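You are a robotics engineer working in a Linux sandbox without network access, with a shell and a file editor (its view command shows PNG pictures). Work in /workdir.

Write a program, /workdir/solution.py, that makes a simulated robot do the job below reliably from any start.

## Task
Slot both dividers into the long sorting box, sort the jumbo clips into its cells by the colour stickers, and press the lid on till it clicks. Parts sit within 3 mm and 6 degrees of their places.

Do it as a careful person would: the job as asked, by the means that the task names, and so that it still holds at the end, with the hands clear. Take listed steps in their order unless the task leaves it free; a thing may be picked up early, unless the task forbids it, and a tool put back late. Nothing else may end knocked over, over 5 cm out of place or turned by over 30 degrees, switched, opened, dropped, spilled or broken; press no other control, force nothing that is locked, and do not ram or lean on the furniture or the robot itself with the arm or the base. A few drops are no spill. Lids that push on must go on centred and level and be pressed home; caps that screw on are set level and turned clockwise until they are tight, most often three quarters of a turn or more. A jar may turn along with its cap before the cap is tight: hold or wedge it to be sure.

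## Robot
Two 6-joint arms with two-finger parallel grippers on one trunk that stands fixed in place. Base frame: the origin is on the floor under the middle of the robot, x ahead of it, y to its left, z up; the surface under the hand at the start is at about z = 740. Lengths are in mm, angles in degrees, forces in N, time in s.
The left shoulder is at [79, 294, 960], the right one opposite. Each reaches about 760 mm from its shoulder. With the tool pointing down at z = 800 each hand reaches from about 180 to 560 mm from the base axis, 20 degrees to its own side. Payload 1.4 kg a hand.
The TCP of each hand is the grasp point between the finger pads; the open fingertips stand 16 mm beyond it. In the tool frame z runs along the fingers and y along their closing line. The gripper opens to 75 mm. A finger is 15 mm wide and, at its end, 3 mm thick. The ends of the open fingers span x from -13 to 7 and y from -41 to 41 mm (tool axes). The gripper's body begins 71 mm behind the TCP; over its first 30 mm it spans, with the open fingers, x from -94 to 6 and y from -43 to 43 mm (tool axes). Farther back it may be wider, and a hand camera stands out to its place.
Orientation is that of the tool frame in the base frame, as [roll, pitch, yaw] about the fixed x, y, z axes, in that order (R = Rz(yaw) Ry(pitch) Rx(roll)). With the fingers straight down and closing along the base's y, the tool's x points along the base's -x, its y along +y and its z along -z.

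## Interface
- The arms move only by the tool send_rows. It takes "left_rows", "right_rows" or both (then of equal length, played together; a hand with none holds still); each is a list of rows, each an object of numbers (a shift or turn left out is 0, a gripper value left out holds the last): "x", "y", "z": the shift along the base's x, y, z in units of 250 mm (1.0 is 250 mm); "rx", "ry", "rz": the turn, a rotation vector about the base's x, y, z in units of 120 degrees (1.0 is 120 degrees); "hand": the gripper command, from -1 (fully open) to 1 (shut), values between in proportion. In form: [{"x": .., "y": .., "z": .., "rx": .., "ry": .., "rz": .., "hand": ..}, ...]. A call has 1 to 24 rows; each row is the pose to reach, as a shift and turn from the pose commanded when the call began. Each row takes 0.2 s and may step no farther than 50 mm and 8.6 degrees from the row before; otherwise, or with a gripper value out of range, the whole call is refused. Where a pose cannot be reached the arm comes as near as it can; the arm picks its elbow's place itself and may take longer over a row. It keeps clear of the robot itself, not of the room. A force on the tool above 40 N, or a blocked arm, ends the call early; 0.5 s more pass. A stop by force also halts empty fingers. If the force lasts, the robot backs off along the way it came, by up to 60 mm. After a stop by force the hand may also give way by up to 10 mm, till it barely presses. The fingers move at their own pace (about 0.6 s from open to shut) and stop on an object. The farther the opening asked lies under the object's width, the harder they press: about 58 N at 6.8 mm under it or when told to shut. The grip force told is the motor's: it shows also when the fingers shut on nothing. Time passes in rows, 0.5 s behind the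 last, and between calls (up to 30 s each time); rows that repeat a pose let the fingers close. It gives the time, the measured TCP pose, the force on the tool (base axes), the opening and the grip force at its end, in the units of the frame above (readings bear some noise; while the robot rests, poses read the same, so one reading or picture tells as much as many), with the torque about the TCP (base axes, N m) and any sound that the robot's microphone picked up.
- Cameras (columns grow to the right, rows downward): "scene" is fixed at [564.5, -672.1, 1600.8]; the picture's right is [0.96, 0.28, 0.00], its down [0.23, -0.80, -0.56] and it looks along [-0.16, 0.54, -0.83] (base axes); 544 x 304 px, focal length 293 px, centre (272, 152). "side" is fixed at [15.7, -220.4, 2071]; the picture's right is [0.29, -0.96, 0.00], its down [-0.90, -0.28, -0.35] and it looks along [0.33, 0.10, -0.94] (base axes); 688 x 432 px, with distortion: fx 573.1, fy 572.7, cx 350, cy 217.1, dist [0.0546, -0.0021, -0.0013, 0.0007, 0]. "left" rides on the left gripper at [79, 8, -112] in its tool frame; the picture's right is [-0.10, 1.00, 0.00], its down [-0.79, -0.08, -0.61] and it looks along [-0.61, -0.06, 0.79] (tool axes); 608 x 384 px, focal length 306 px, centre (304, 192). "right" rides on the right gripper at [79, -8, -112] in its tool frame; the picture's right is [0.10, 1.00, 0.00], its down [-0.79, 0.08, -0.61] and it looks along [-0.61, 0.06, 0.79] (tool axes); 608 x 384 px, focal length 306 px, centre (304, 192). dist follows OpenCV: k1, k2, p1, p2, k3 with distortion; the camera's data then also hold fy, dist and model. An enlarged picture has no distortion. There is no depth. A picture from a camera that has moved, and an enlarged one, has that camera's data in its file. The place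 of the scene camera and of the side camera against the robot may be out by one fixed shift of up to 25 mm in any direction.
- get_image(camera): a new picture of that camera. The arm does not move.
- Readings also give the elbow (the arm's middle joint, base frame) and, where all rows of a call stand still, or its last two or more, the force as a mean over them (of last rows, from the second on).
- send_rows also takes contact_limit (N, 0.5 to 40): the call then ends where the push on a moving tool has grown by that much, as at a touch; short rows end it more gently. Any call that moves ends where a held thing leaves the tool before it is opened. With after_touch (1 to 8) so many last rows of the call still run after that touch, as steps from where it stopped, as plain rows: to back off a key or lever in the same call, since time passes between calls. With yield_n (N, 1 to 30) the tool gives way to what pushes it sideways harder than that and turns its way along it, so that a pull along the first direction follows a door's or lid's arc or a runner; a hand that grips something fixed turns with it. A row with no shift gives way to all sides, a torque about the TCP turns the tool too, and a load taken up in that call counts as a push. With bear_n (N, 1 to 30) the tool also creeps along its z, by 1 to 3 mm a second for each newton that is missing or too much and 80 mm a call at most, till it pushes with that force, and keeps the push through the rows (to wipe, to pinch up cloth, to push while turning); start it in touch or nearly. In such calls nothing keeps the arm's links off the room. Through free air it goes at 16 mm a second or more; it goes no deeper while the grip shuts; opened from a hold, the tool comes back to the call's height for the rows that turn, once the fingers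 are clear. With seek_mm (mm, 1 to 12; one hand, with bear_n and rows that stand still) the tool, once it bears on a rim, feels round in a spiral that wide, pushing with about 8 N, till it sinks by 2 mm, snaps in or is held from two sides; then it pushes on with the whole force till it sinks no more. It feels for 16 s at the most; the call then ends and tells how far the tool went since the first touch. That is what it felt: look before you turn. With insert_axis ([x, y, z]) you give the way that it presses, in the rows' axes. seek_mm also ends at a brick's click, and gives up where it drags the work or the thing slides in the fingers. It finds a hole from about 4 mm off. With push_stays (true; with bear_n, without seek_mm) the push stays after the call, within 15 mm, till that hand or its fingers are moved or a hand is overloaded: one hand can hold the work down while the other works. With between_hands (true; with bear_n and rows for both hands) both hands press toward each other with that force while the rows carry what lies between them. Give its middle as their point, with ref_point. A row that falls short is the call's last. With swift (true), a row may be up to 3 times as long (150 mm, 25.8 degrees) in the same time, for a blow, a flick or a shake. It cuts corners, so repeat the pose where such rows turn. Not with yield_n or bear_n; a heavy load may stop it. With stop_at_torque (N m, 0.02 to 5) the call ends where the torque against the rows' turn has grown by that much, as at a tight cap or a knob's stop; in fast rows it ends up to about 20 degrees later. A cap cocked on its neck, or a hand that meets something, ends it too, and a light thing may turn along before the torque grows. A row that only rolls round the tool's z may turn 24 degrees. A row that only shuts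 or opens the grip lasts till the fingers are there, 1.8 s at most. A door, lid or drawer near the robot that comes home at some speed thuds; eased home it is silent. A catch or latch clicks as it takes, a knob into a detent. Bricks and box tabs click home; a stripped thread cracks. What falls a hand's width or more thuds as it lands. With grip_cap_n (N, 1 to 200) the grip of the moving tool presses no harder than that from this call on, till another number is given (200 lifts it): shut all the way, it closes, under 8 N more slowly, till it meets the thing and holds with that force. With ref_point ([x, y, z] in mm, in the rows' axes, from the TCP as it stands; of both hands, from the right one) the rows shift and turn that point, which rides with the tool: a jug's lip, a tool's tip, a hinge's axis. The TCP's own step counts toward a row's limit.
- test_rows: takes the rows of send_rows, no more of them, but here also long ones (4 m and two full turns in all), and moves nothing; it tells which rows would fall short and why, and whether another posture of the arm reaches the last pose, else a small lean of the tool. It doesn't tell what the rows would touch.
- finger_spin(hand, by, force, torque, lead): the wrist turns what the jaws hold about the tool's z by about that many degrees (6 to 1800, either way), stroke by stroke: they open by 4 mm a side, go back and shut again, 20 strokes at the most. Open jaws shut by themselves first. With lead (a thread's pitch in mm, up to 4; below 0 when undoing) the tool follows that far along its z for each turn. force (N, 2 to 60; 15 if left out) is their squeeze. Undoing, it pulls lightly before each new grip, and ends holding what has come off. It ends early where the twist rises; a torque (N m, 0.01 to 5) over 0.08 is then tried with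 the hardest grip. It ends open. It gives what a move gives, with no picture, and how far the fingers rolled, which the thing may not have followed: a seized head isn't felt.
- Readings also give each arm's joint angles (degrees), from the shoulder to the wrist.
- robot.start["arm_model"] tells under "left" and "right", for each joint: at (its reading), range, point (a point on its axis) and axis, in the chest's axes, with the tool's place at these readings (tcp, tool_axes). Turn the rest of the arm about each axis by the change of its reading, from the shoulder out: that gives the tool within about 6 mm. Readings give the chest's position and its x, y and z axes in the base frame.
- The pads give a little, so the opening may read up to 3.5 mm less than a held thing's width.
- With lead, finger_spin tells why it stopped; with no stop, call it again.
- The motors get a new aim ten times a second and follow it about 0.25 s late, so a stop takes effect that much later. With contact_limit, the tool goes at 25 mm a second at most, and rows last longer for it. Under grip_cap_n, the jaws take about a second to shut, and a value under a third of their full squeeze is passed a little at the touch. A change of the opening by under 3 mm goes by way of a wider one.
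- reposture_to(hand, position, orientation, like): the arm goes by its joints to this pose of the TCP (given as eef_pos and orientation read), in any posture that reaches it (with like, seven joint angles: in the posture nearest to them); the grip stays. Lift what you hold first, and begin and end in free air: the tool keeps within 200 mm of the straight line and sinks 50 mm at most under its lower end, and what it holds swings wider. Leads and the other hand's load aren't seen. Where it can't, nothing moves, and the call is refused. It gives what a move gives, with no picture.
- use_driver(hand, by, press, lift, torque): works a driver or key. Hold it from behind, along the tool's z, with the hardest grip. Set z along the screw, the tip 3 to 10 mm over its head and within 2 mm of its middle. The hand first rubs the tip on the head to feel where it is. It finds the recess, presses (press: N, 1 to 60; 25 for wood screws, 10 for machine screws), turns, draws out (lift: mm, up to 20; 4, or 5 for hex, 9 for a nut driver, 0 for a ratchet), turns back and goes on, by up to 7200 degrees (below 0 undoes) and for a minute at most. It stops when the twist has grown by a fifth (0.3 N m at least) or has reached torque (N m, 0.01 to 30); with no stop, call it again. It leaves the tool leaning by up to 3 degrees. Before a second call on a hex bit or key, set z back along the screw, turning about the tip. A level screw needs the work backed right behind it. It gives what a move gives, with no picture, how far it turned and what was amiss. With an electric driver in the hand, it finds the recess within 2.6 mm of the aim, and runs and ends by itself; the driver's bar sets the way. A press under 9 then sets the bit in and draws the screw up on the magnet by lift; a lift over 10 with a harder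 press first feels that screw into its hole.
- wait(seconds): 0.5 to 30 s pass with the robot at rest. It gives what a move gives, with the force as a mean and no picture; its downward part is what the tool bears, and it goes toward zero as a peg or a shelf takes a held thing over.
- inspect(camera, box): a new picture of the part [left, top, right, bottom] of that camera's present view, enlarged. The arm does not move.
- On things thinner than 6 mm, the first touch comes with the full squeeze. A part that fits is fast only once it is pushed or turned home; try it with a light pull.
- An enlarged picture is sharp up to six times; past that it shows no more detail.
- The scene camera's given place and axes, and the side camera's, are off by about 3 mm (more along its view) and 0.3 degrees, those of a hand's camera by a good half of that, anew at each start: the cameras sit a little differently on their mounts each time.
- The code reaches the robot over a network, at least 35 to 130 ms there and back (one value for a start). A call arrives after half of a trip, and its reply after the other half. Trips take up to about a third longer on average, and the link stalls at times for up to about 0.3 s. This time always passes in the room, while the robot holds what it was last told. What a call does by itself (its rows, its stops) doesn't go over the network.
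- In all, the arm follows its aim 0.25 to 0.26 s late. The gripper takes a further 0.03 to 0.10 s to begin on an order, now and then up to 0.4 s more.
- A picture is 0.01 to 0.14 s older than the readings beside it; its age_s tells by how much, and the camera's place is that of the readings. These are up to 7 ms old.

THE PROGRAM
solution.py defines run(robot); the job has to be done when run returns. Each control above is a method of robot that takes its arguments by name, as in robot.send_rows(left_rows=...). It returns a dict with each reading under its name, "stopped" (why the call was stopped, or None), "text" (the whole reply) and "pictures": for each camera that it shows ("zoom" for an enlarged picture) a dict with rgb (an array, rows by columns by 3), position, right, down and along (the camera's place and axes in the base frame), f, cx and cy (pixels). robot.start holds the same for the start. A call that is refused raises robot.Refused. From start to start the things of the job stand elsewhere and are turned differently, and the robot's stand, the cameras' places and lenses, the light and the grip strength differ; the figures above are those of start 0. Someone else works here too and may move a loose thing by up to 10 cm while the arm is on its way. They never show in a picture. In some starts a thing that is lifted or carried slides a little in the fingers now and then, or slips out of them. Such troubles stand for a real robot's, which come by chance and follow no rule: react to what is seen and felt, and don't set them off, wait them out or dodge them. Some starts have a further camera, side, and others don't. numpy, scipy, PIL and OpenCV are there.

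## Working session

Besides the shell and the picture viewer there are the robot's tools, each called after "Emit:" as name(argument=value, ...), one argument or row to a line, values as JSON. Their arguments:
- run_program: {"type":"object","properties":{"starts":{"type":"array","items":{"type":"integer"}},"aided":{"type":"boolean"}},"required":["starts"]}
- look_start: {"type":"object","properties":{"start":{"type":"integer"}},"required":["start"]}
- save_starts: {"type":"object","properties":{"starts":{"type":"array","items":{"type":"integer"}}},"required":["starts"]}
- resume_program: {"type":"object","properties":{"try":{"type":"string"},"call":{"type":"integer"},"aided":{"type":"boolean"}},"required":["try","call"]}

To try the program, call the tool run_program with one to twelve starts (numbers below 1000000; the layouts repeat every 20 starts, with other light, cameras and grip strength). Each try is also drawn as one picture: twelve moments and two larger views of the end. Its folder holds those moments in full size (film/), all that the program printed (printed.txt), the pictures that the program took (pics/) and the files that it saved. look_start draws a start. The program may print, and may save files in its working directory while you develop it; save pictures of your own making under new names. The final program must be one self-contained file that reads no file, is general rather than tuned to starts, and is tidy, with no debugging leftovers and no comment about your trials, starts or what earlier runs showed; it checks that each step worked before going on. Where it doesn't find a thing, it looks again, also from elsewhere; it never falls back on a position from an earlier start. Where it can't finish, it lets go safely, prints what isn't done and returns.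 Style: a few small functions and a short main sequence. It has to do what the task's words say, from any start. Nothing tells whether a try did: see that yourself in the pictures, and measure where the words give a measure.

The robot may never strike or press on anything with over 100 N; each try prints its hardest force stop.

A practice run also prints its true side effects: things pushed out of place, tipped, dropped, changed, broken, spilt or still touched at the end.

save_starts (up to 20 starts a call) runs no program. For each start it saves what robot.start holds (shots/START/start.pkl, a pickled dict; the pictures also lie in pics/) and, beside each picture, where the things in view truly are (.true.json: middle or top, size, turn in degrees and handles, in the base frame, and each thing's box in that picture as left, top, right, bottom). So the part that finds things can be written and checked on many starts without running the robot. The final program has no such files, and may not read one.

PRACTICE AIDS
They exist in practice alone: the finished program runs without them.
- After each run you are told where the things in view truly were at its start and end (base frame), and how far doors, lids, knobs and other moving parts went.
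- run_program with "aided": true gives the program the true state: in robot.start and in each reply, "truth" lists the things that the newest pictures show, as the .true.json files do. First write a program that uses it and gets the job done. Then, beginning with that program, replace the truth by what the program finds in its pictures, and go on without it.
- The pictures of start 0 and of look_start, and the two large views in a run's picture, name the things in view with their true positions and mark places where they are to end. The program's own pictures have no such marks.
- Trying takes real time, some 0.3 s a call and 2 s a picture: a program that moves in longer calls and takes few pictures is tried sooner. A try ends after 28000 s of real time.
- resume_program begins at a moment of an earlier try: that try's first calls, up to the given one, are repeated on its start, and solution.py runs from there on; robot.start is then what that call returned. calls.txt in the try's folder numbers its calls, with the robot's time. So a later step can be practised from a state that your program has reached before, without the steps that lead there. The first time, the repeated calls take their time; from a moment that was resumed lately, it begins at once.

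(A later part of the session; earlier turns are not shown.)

View /workdir/tmp/sheet411.png

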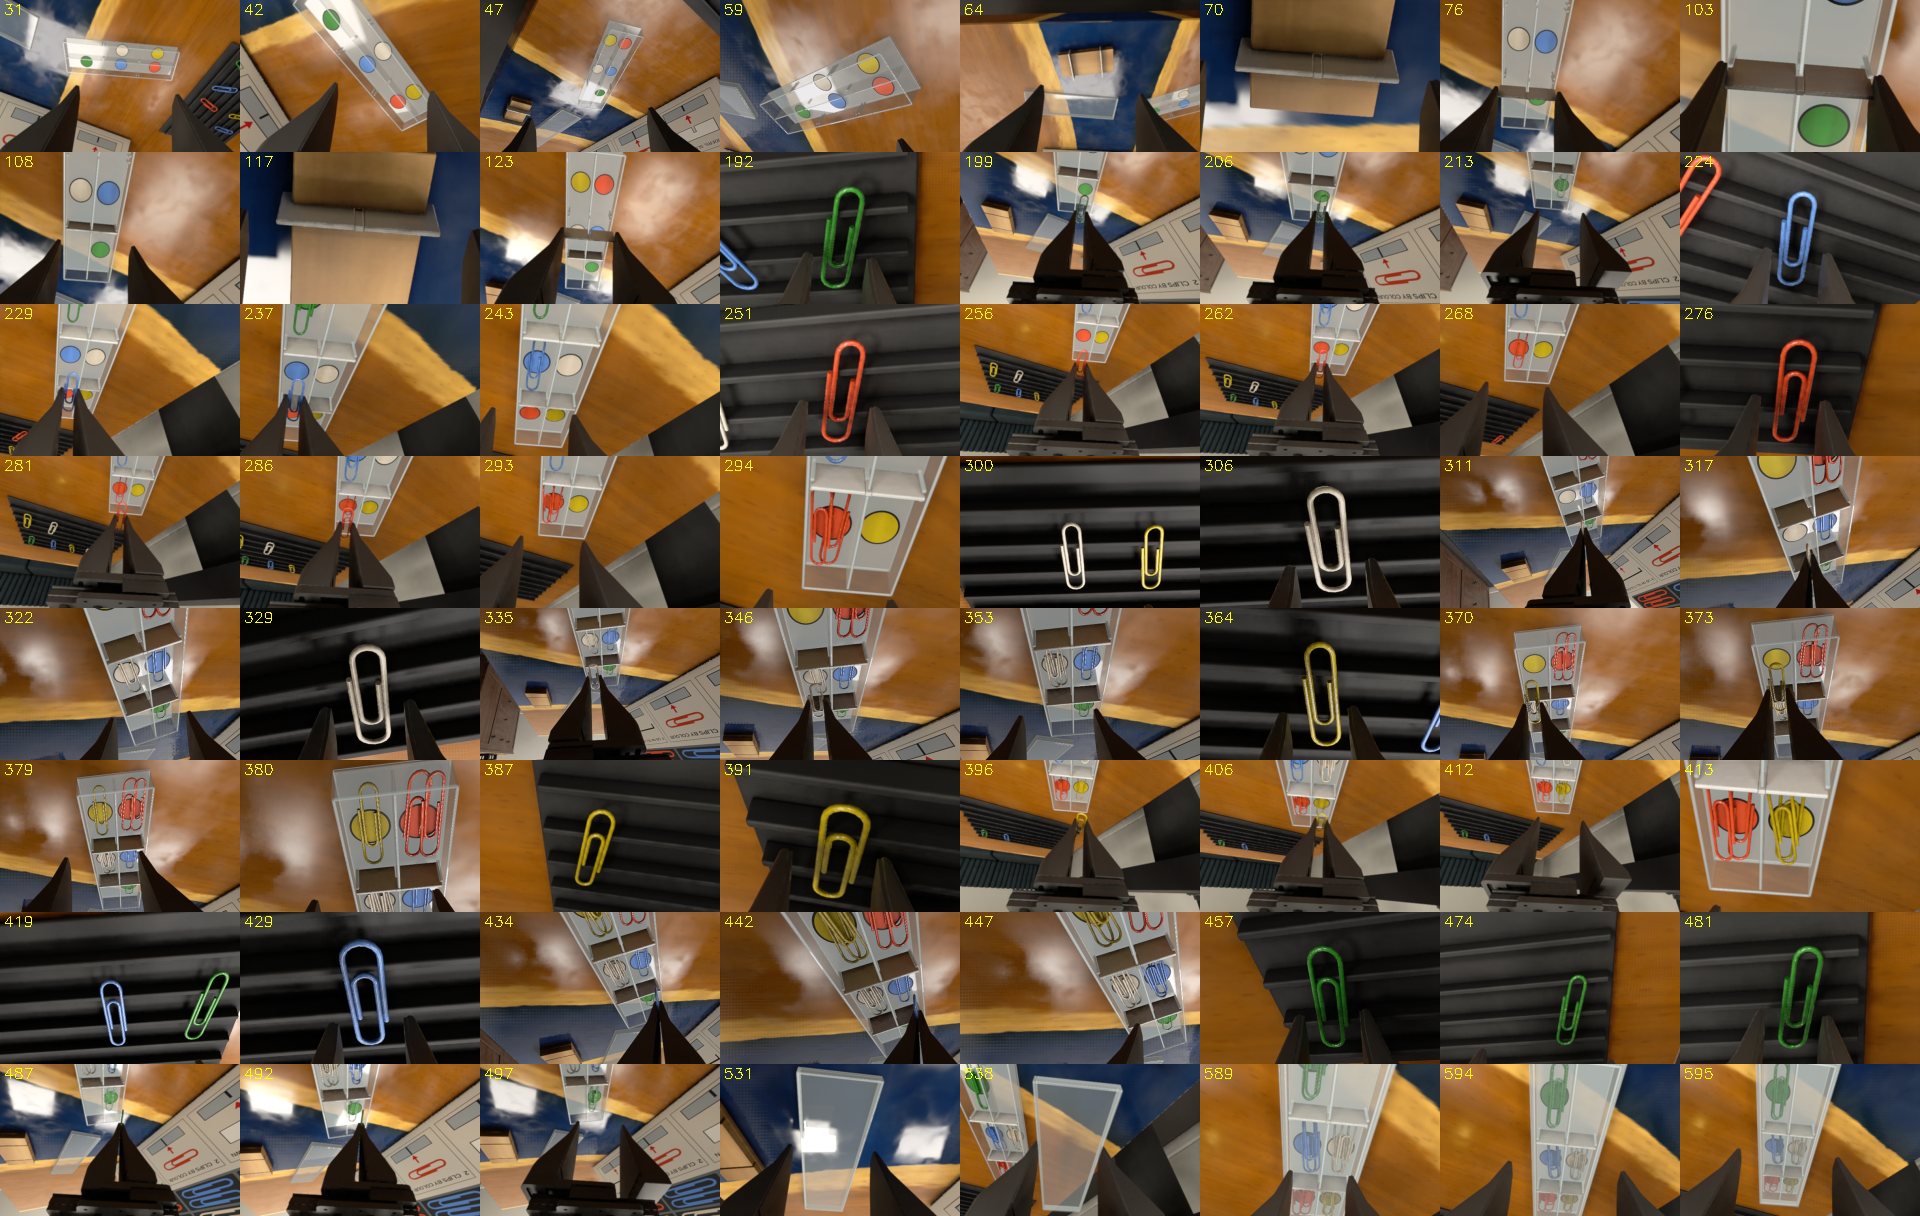

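View /workdir/tmp/sheet416.png

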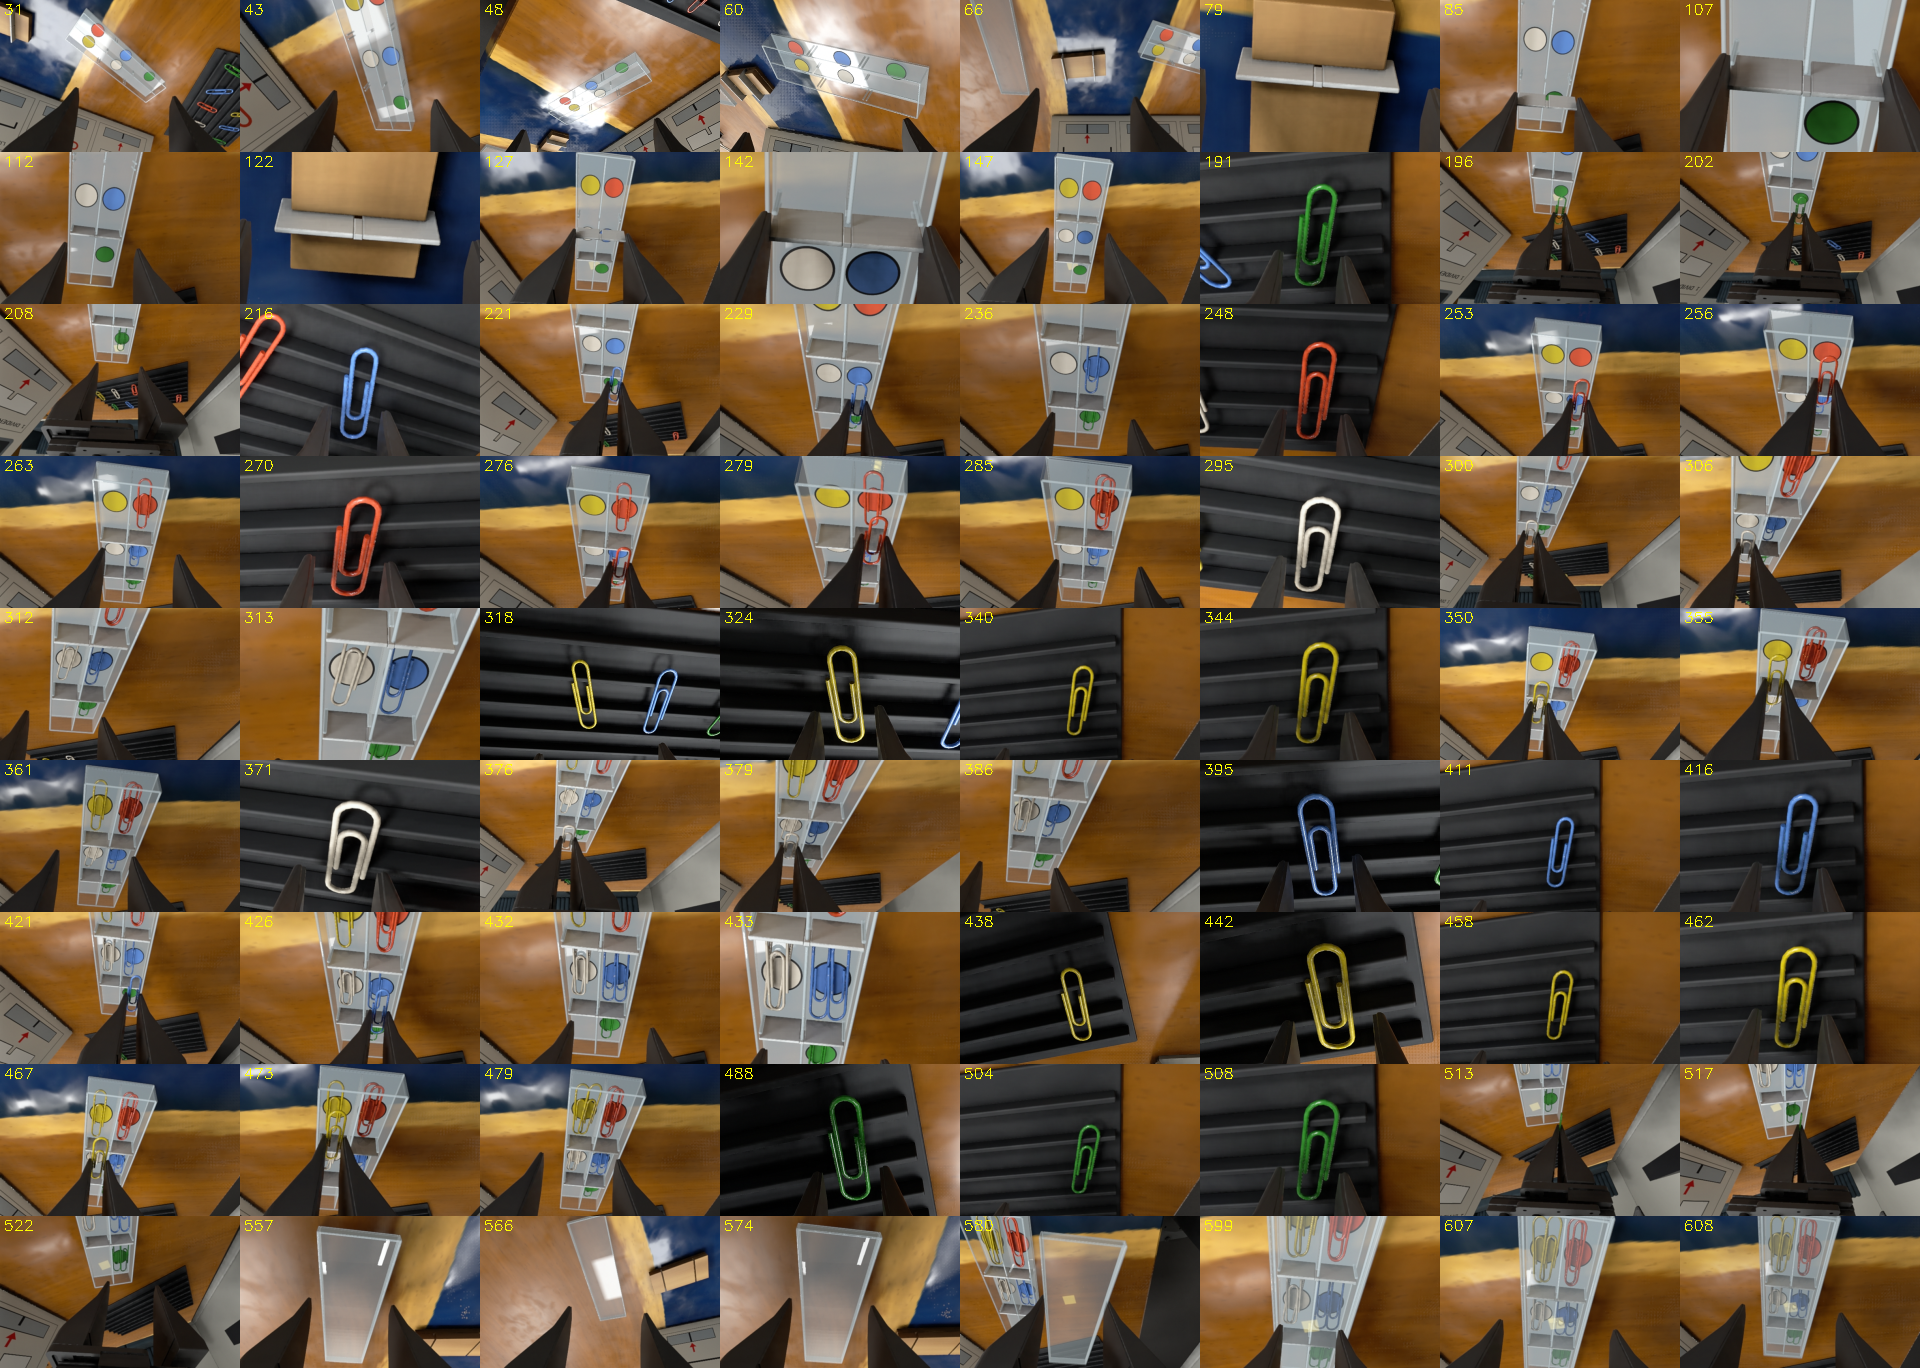

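View /workdir/tmp/sheet402.png

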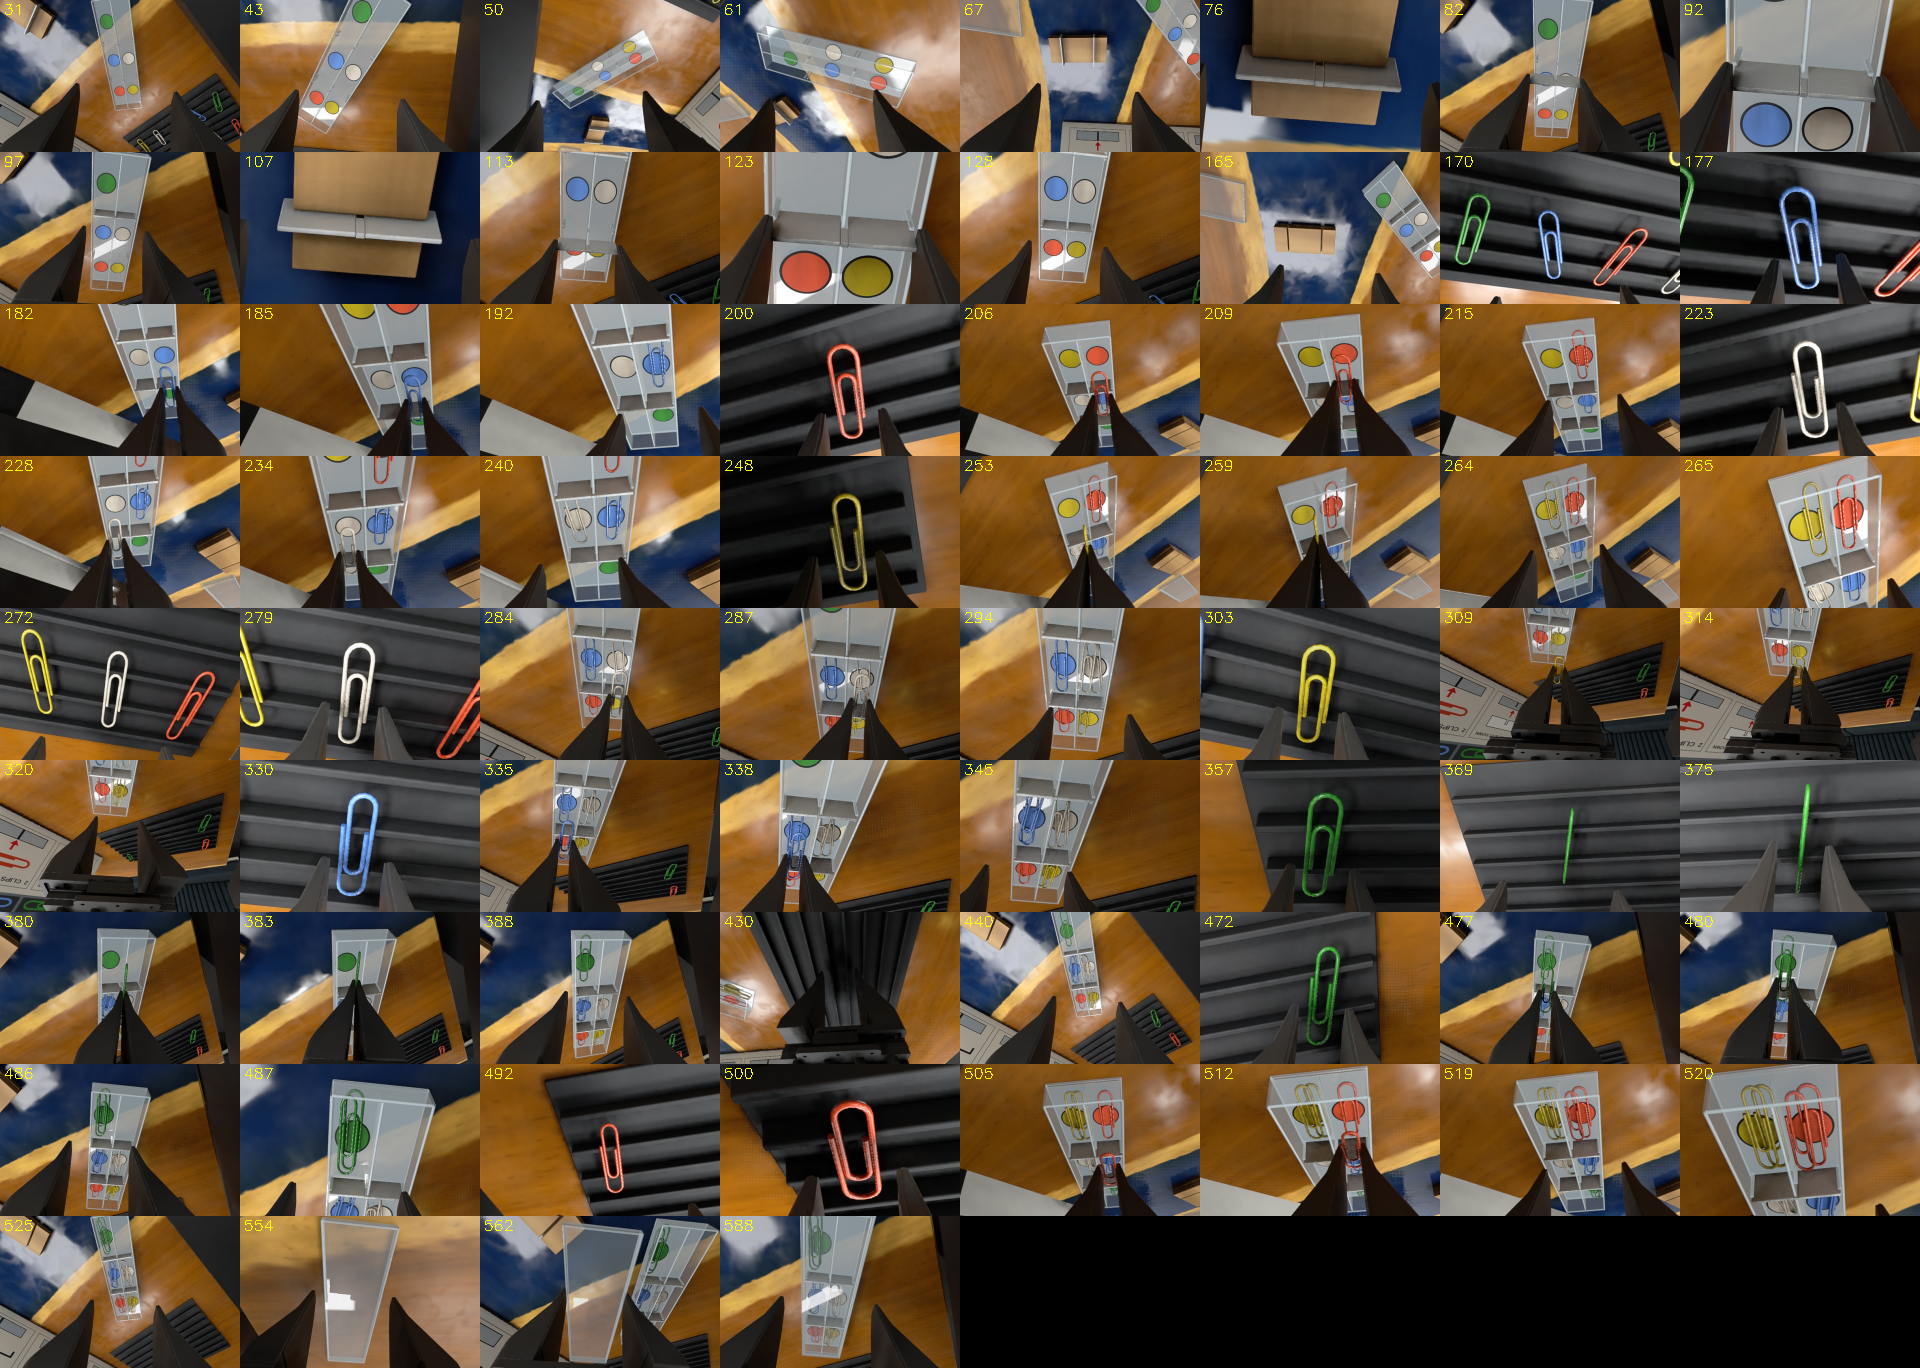

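View /workdir/tmp/sheet400.png

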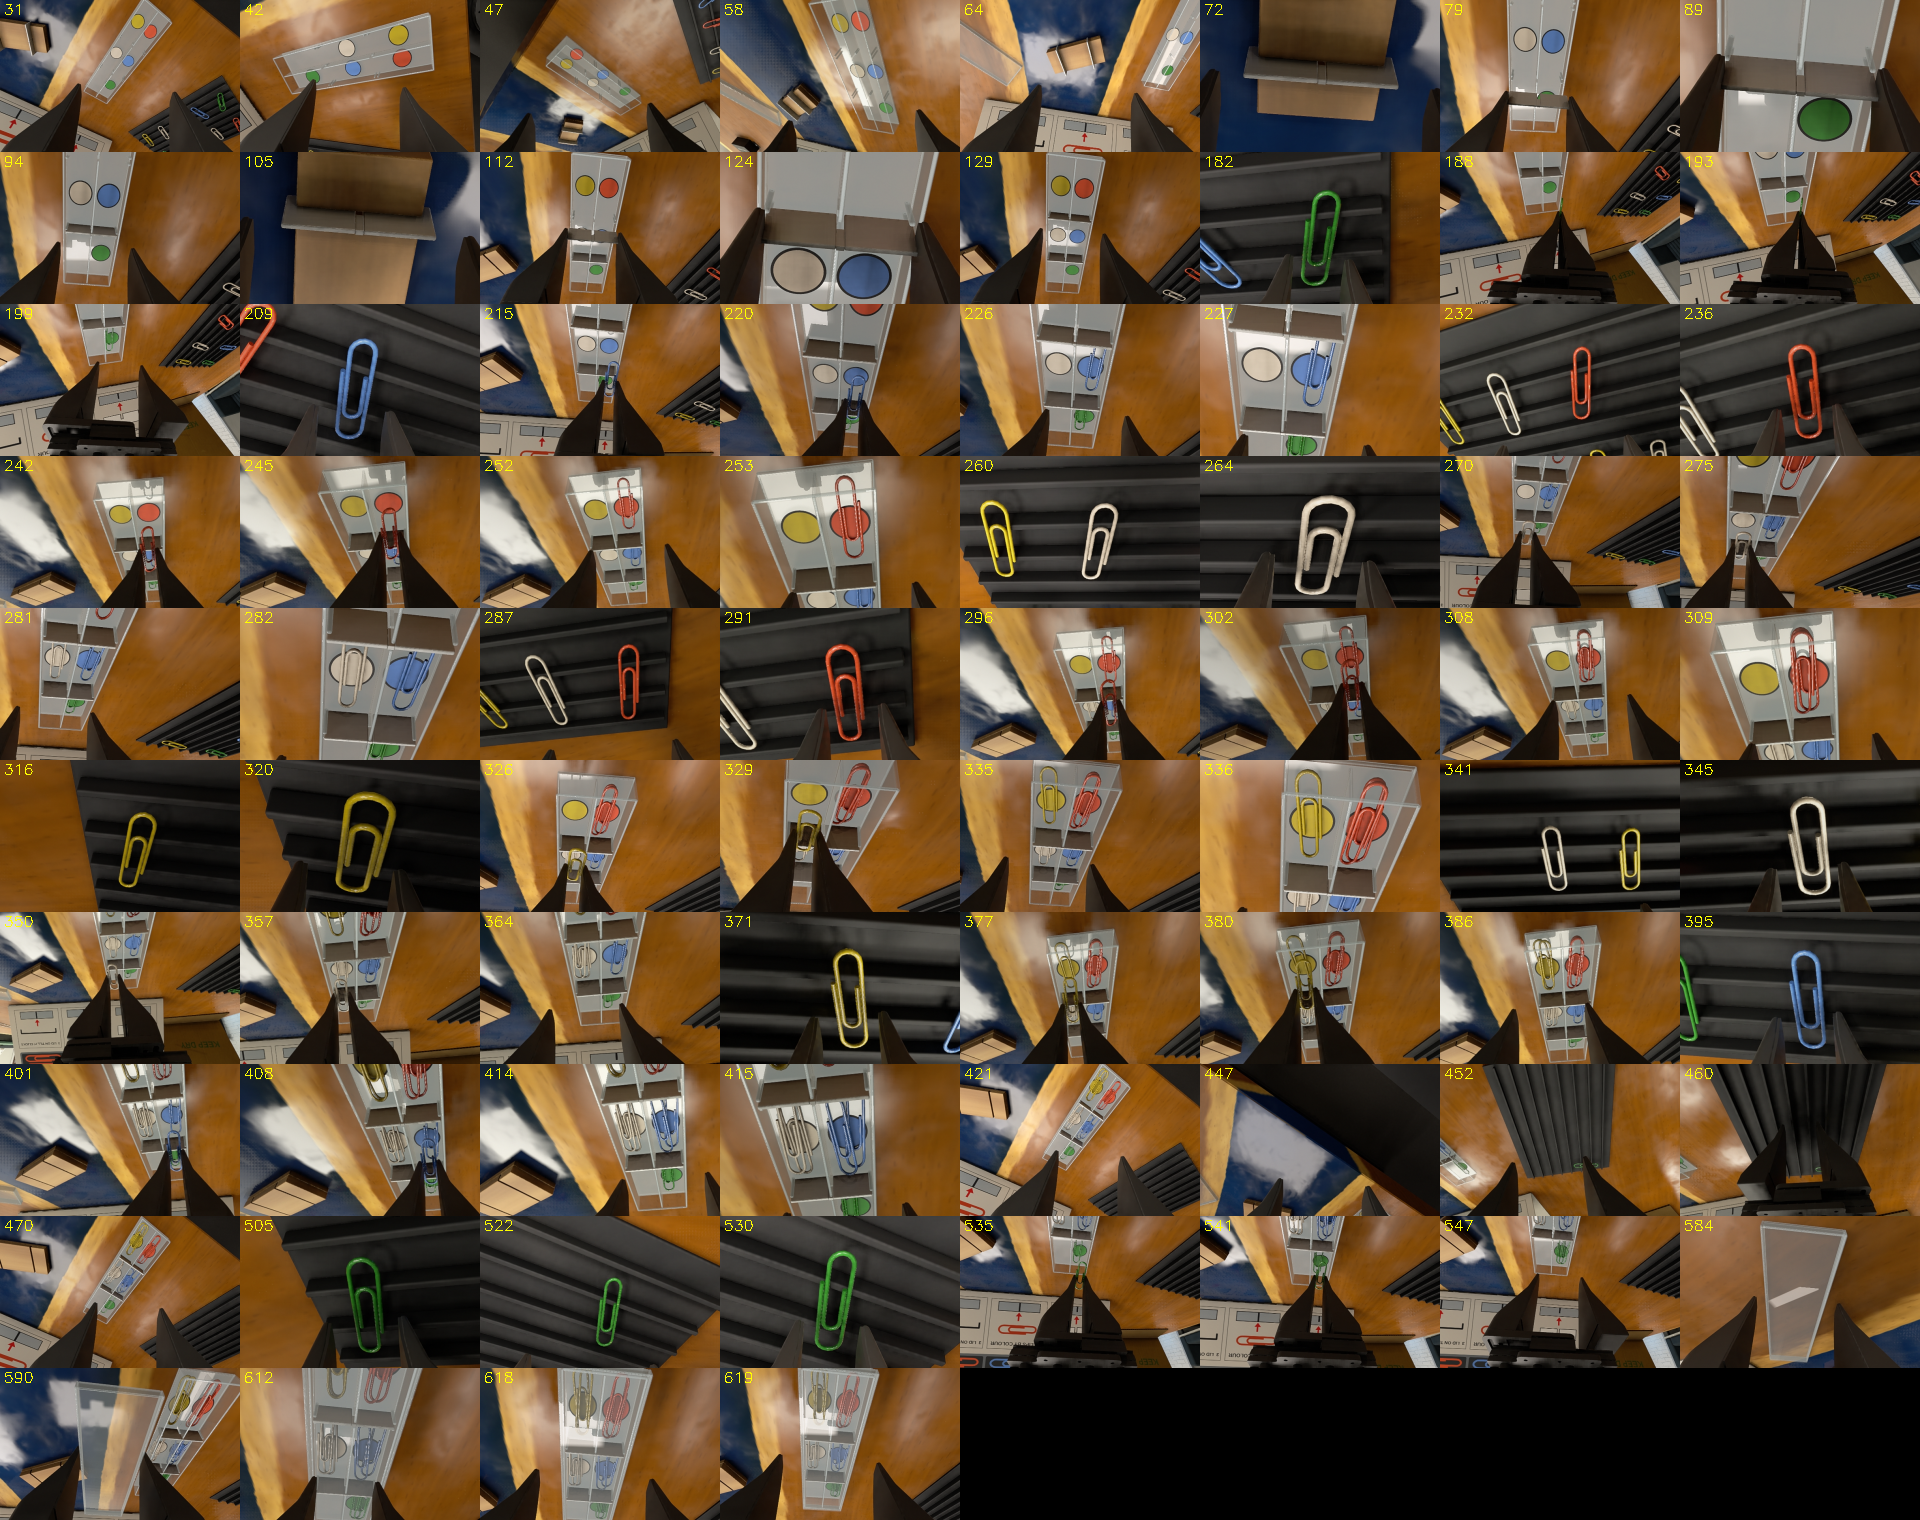

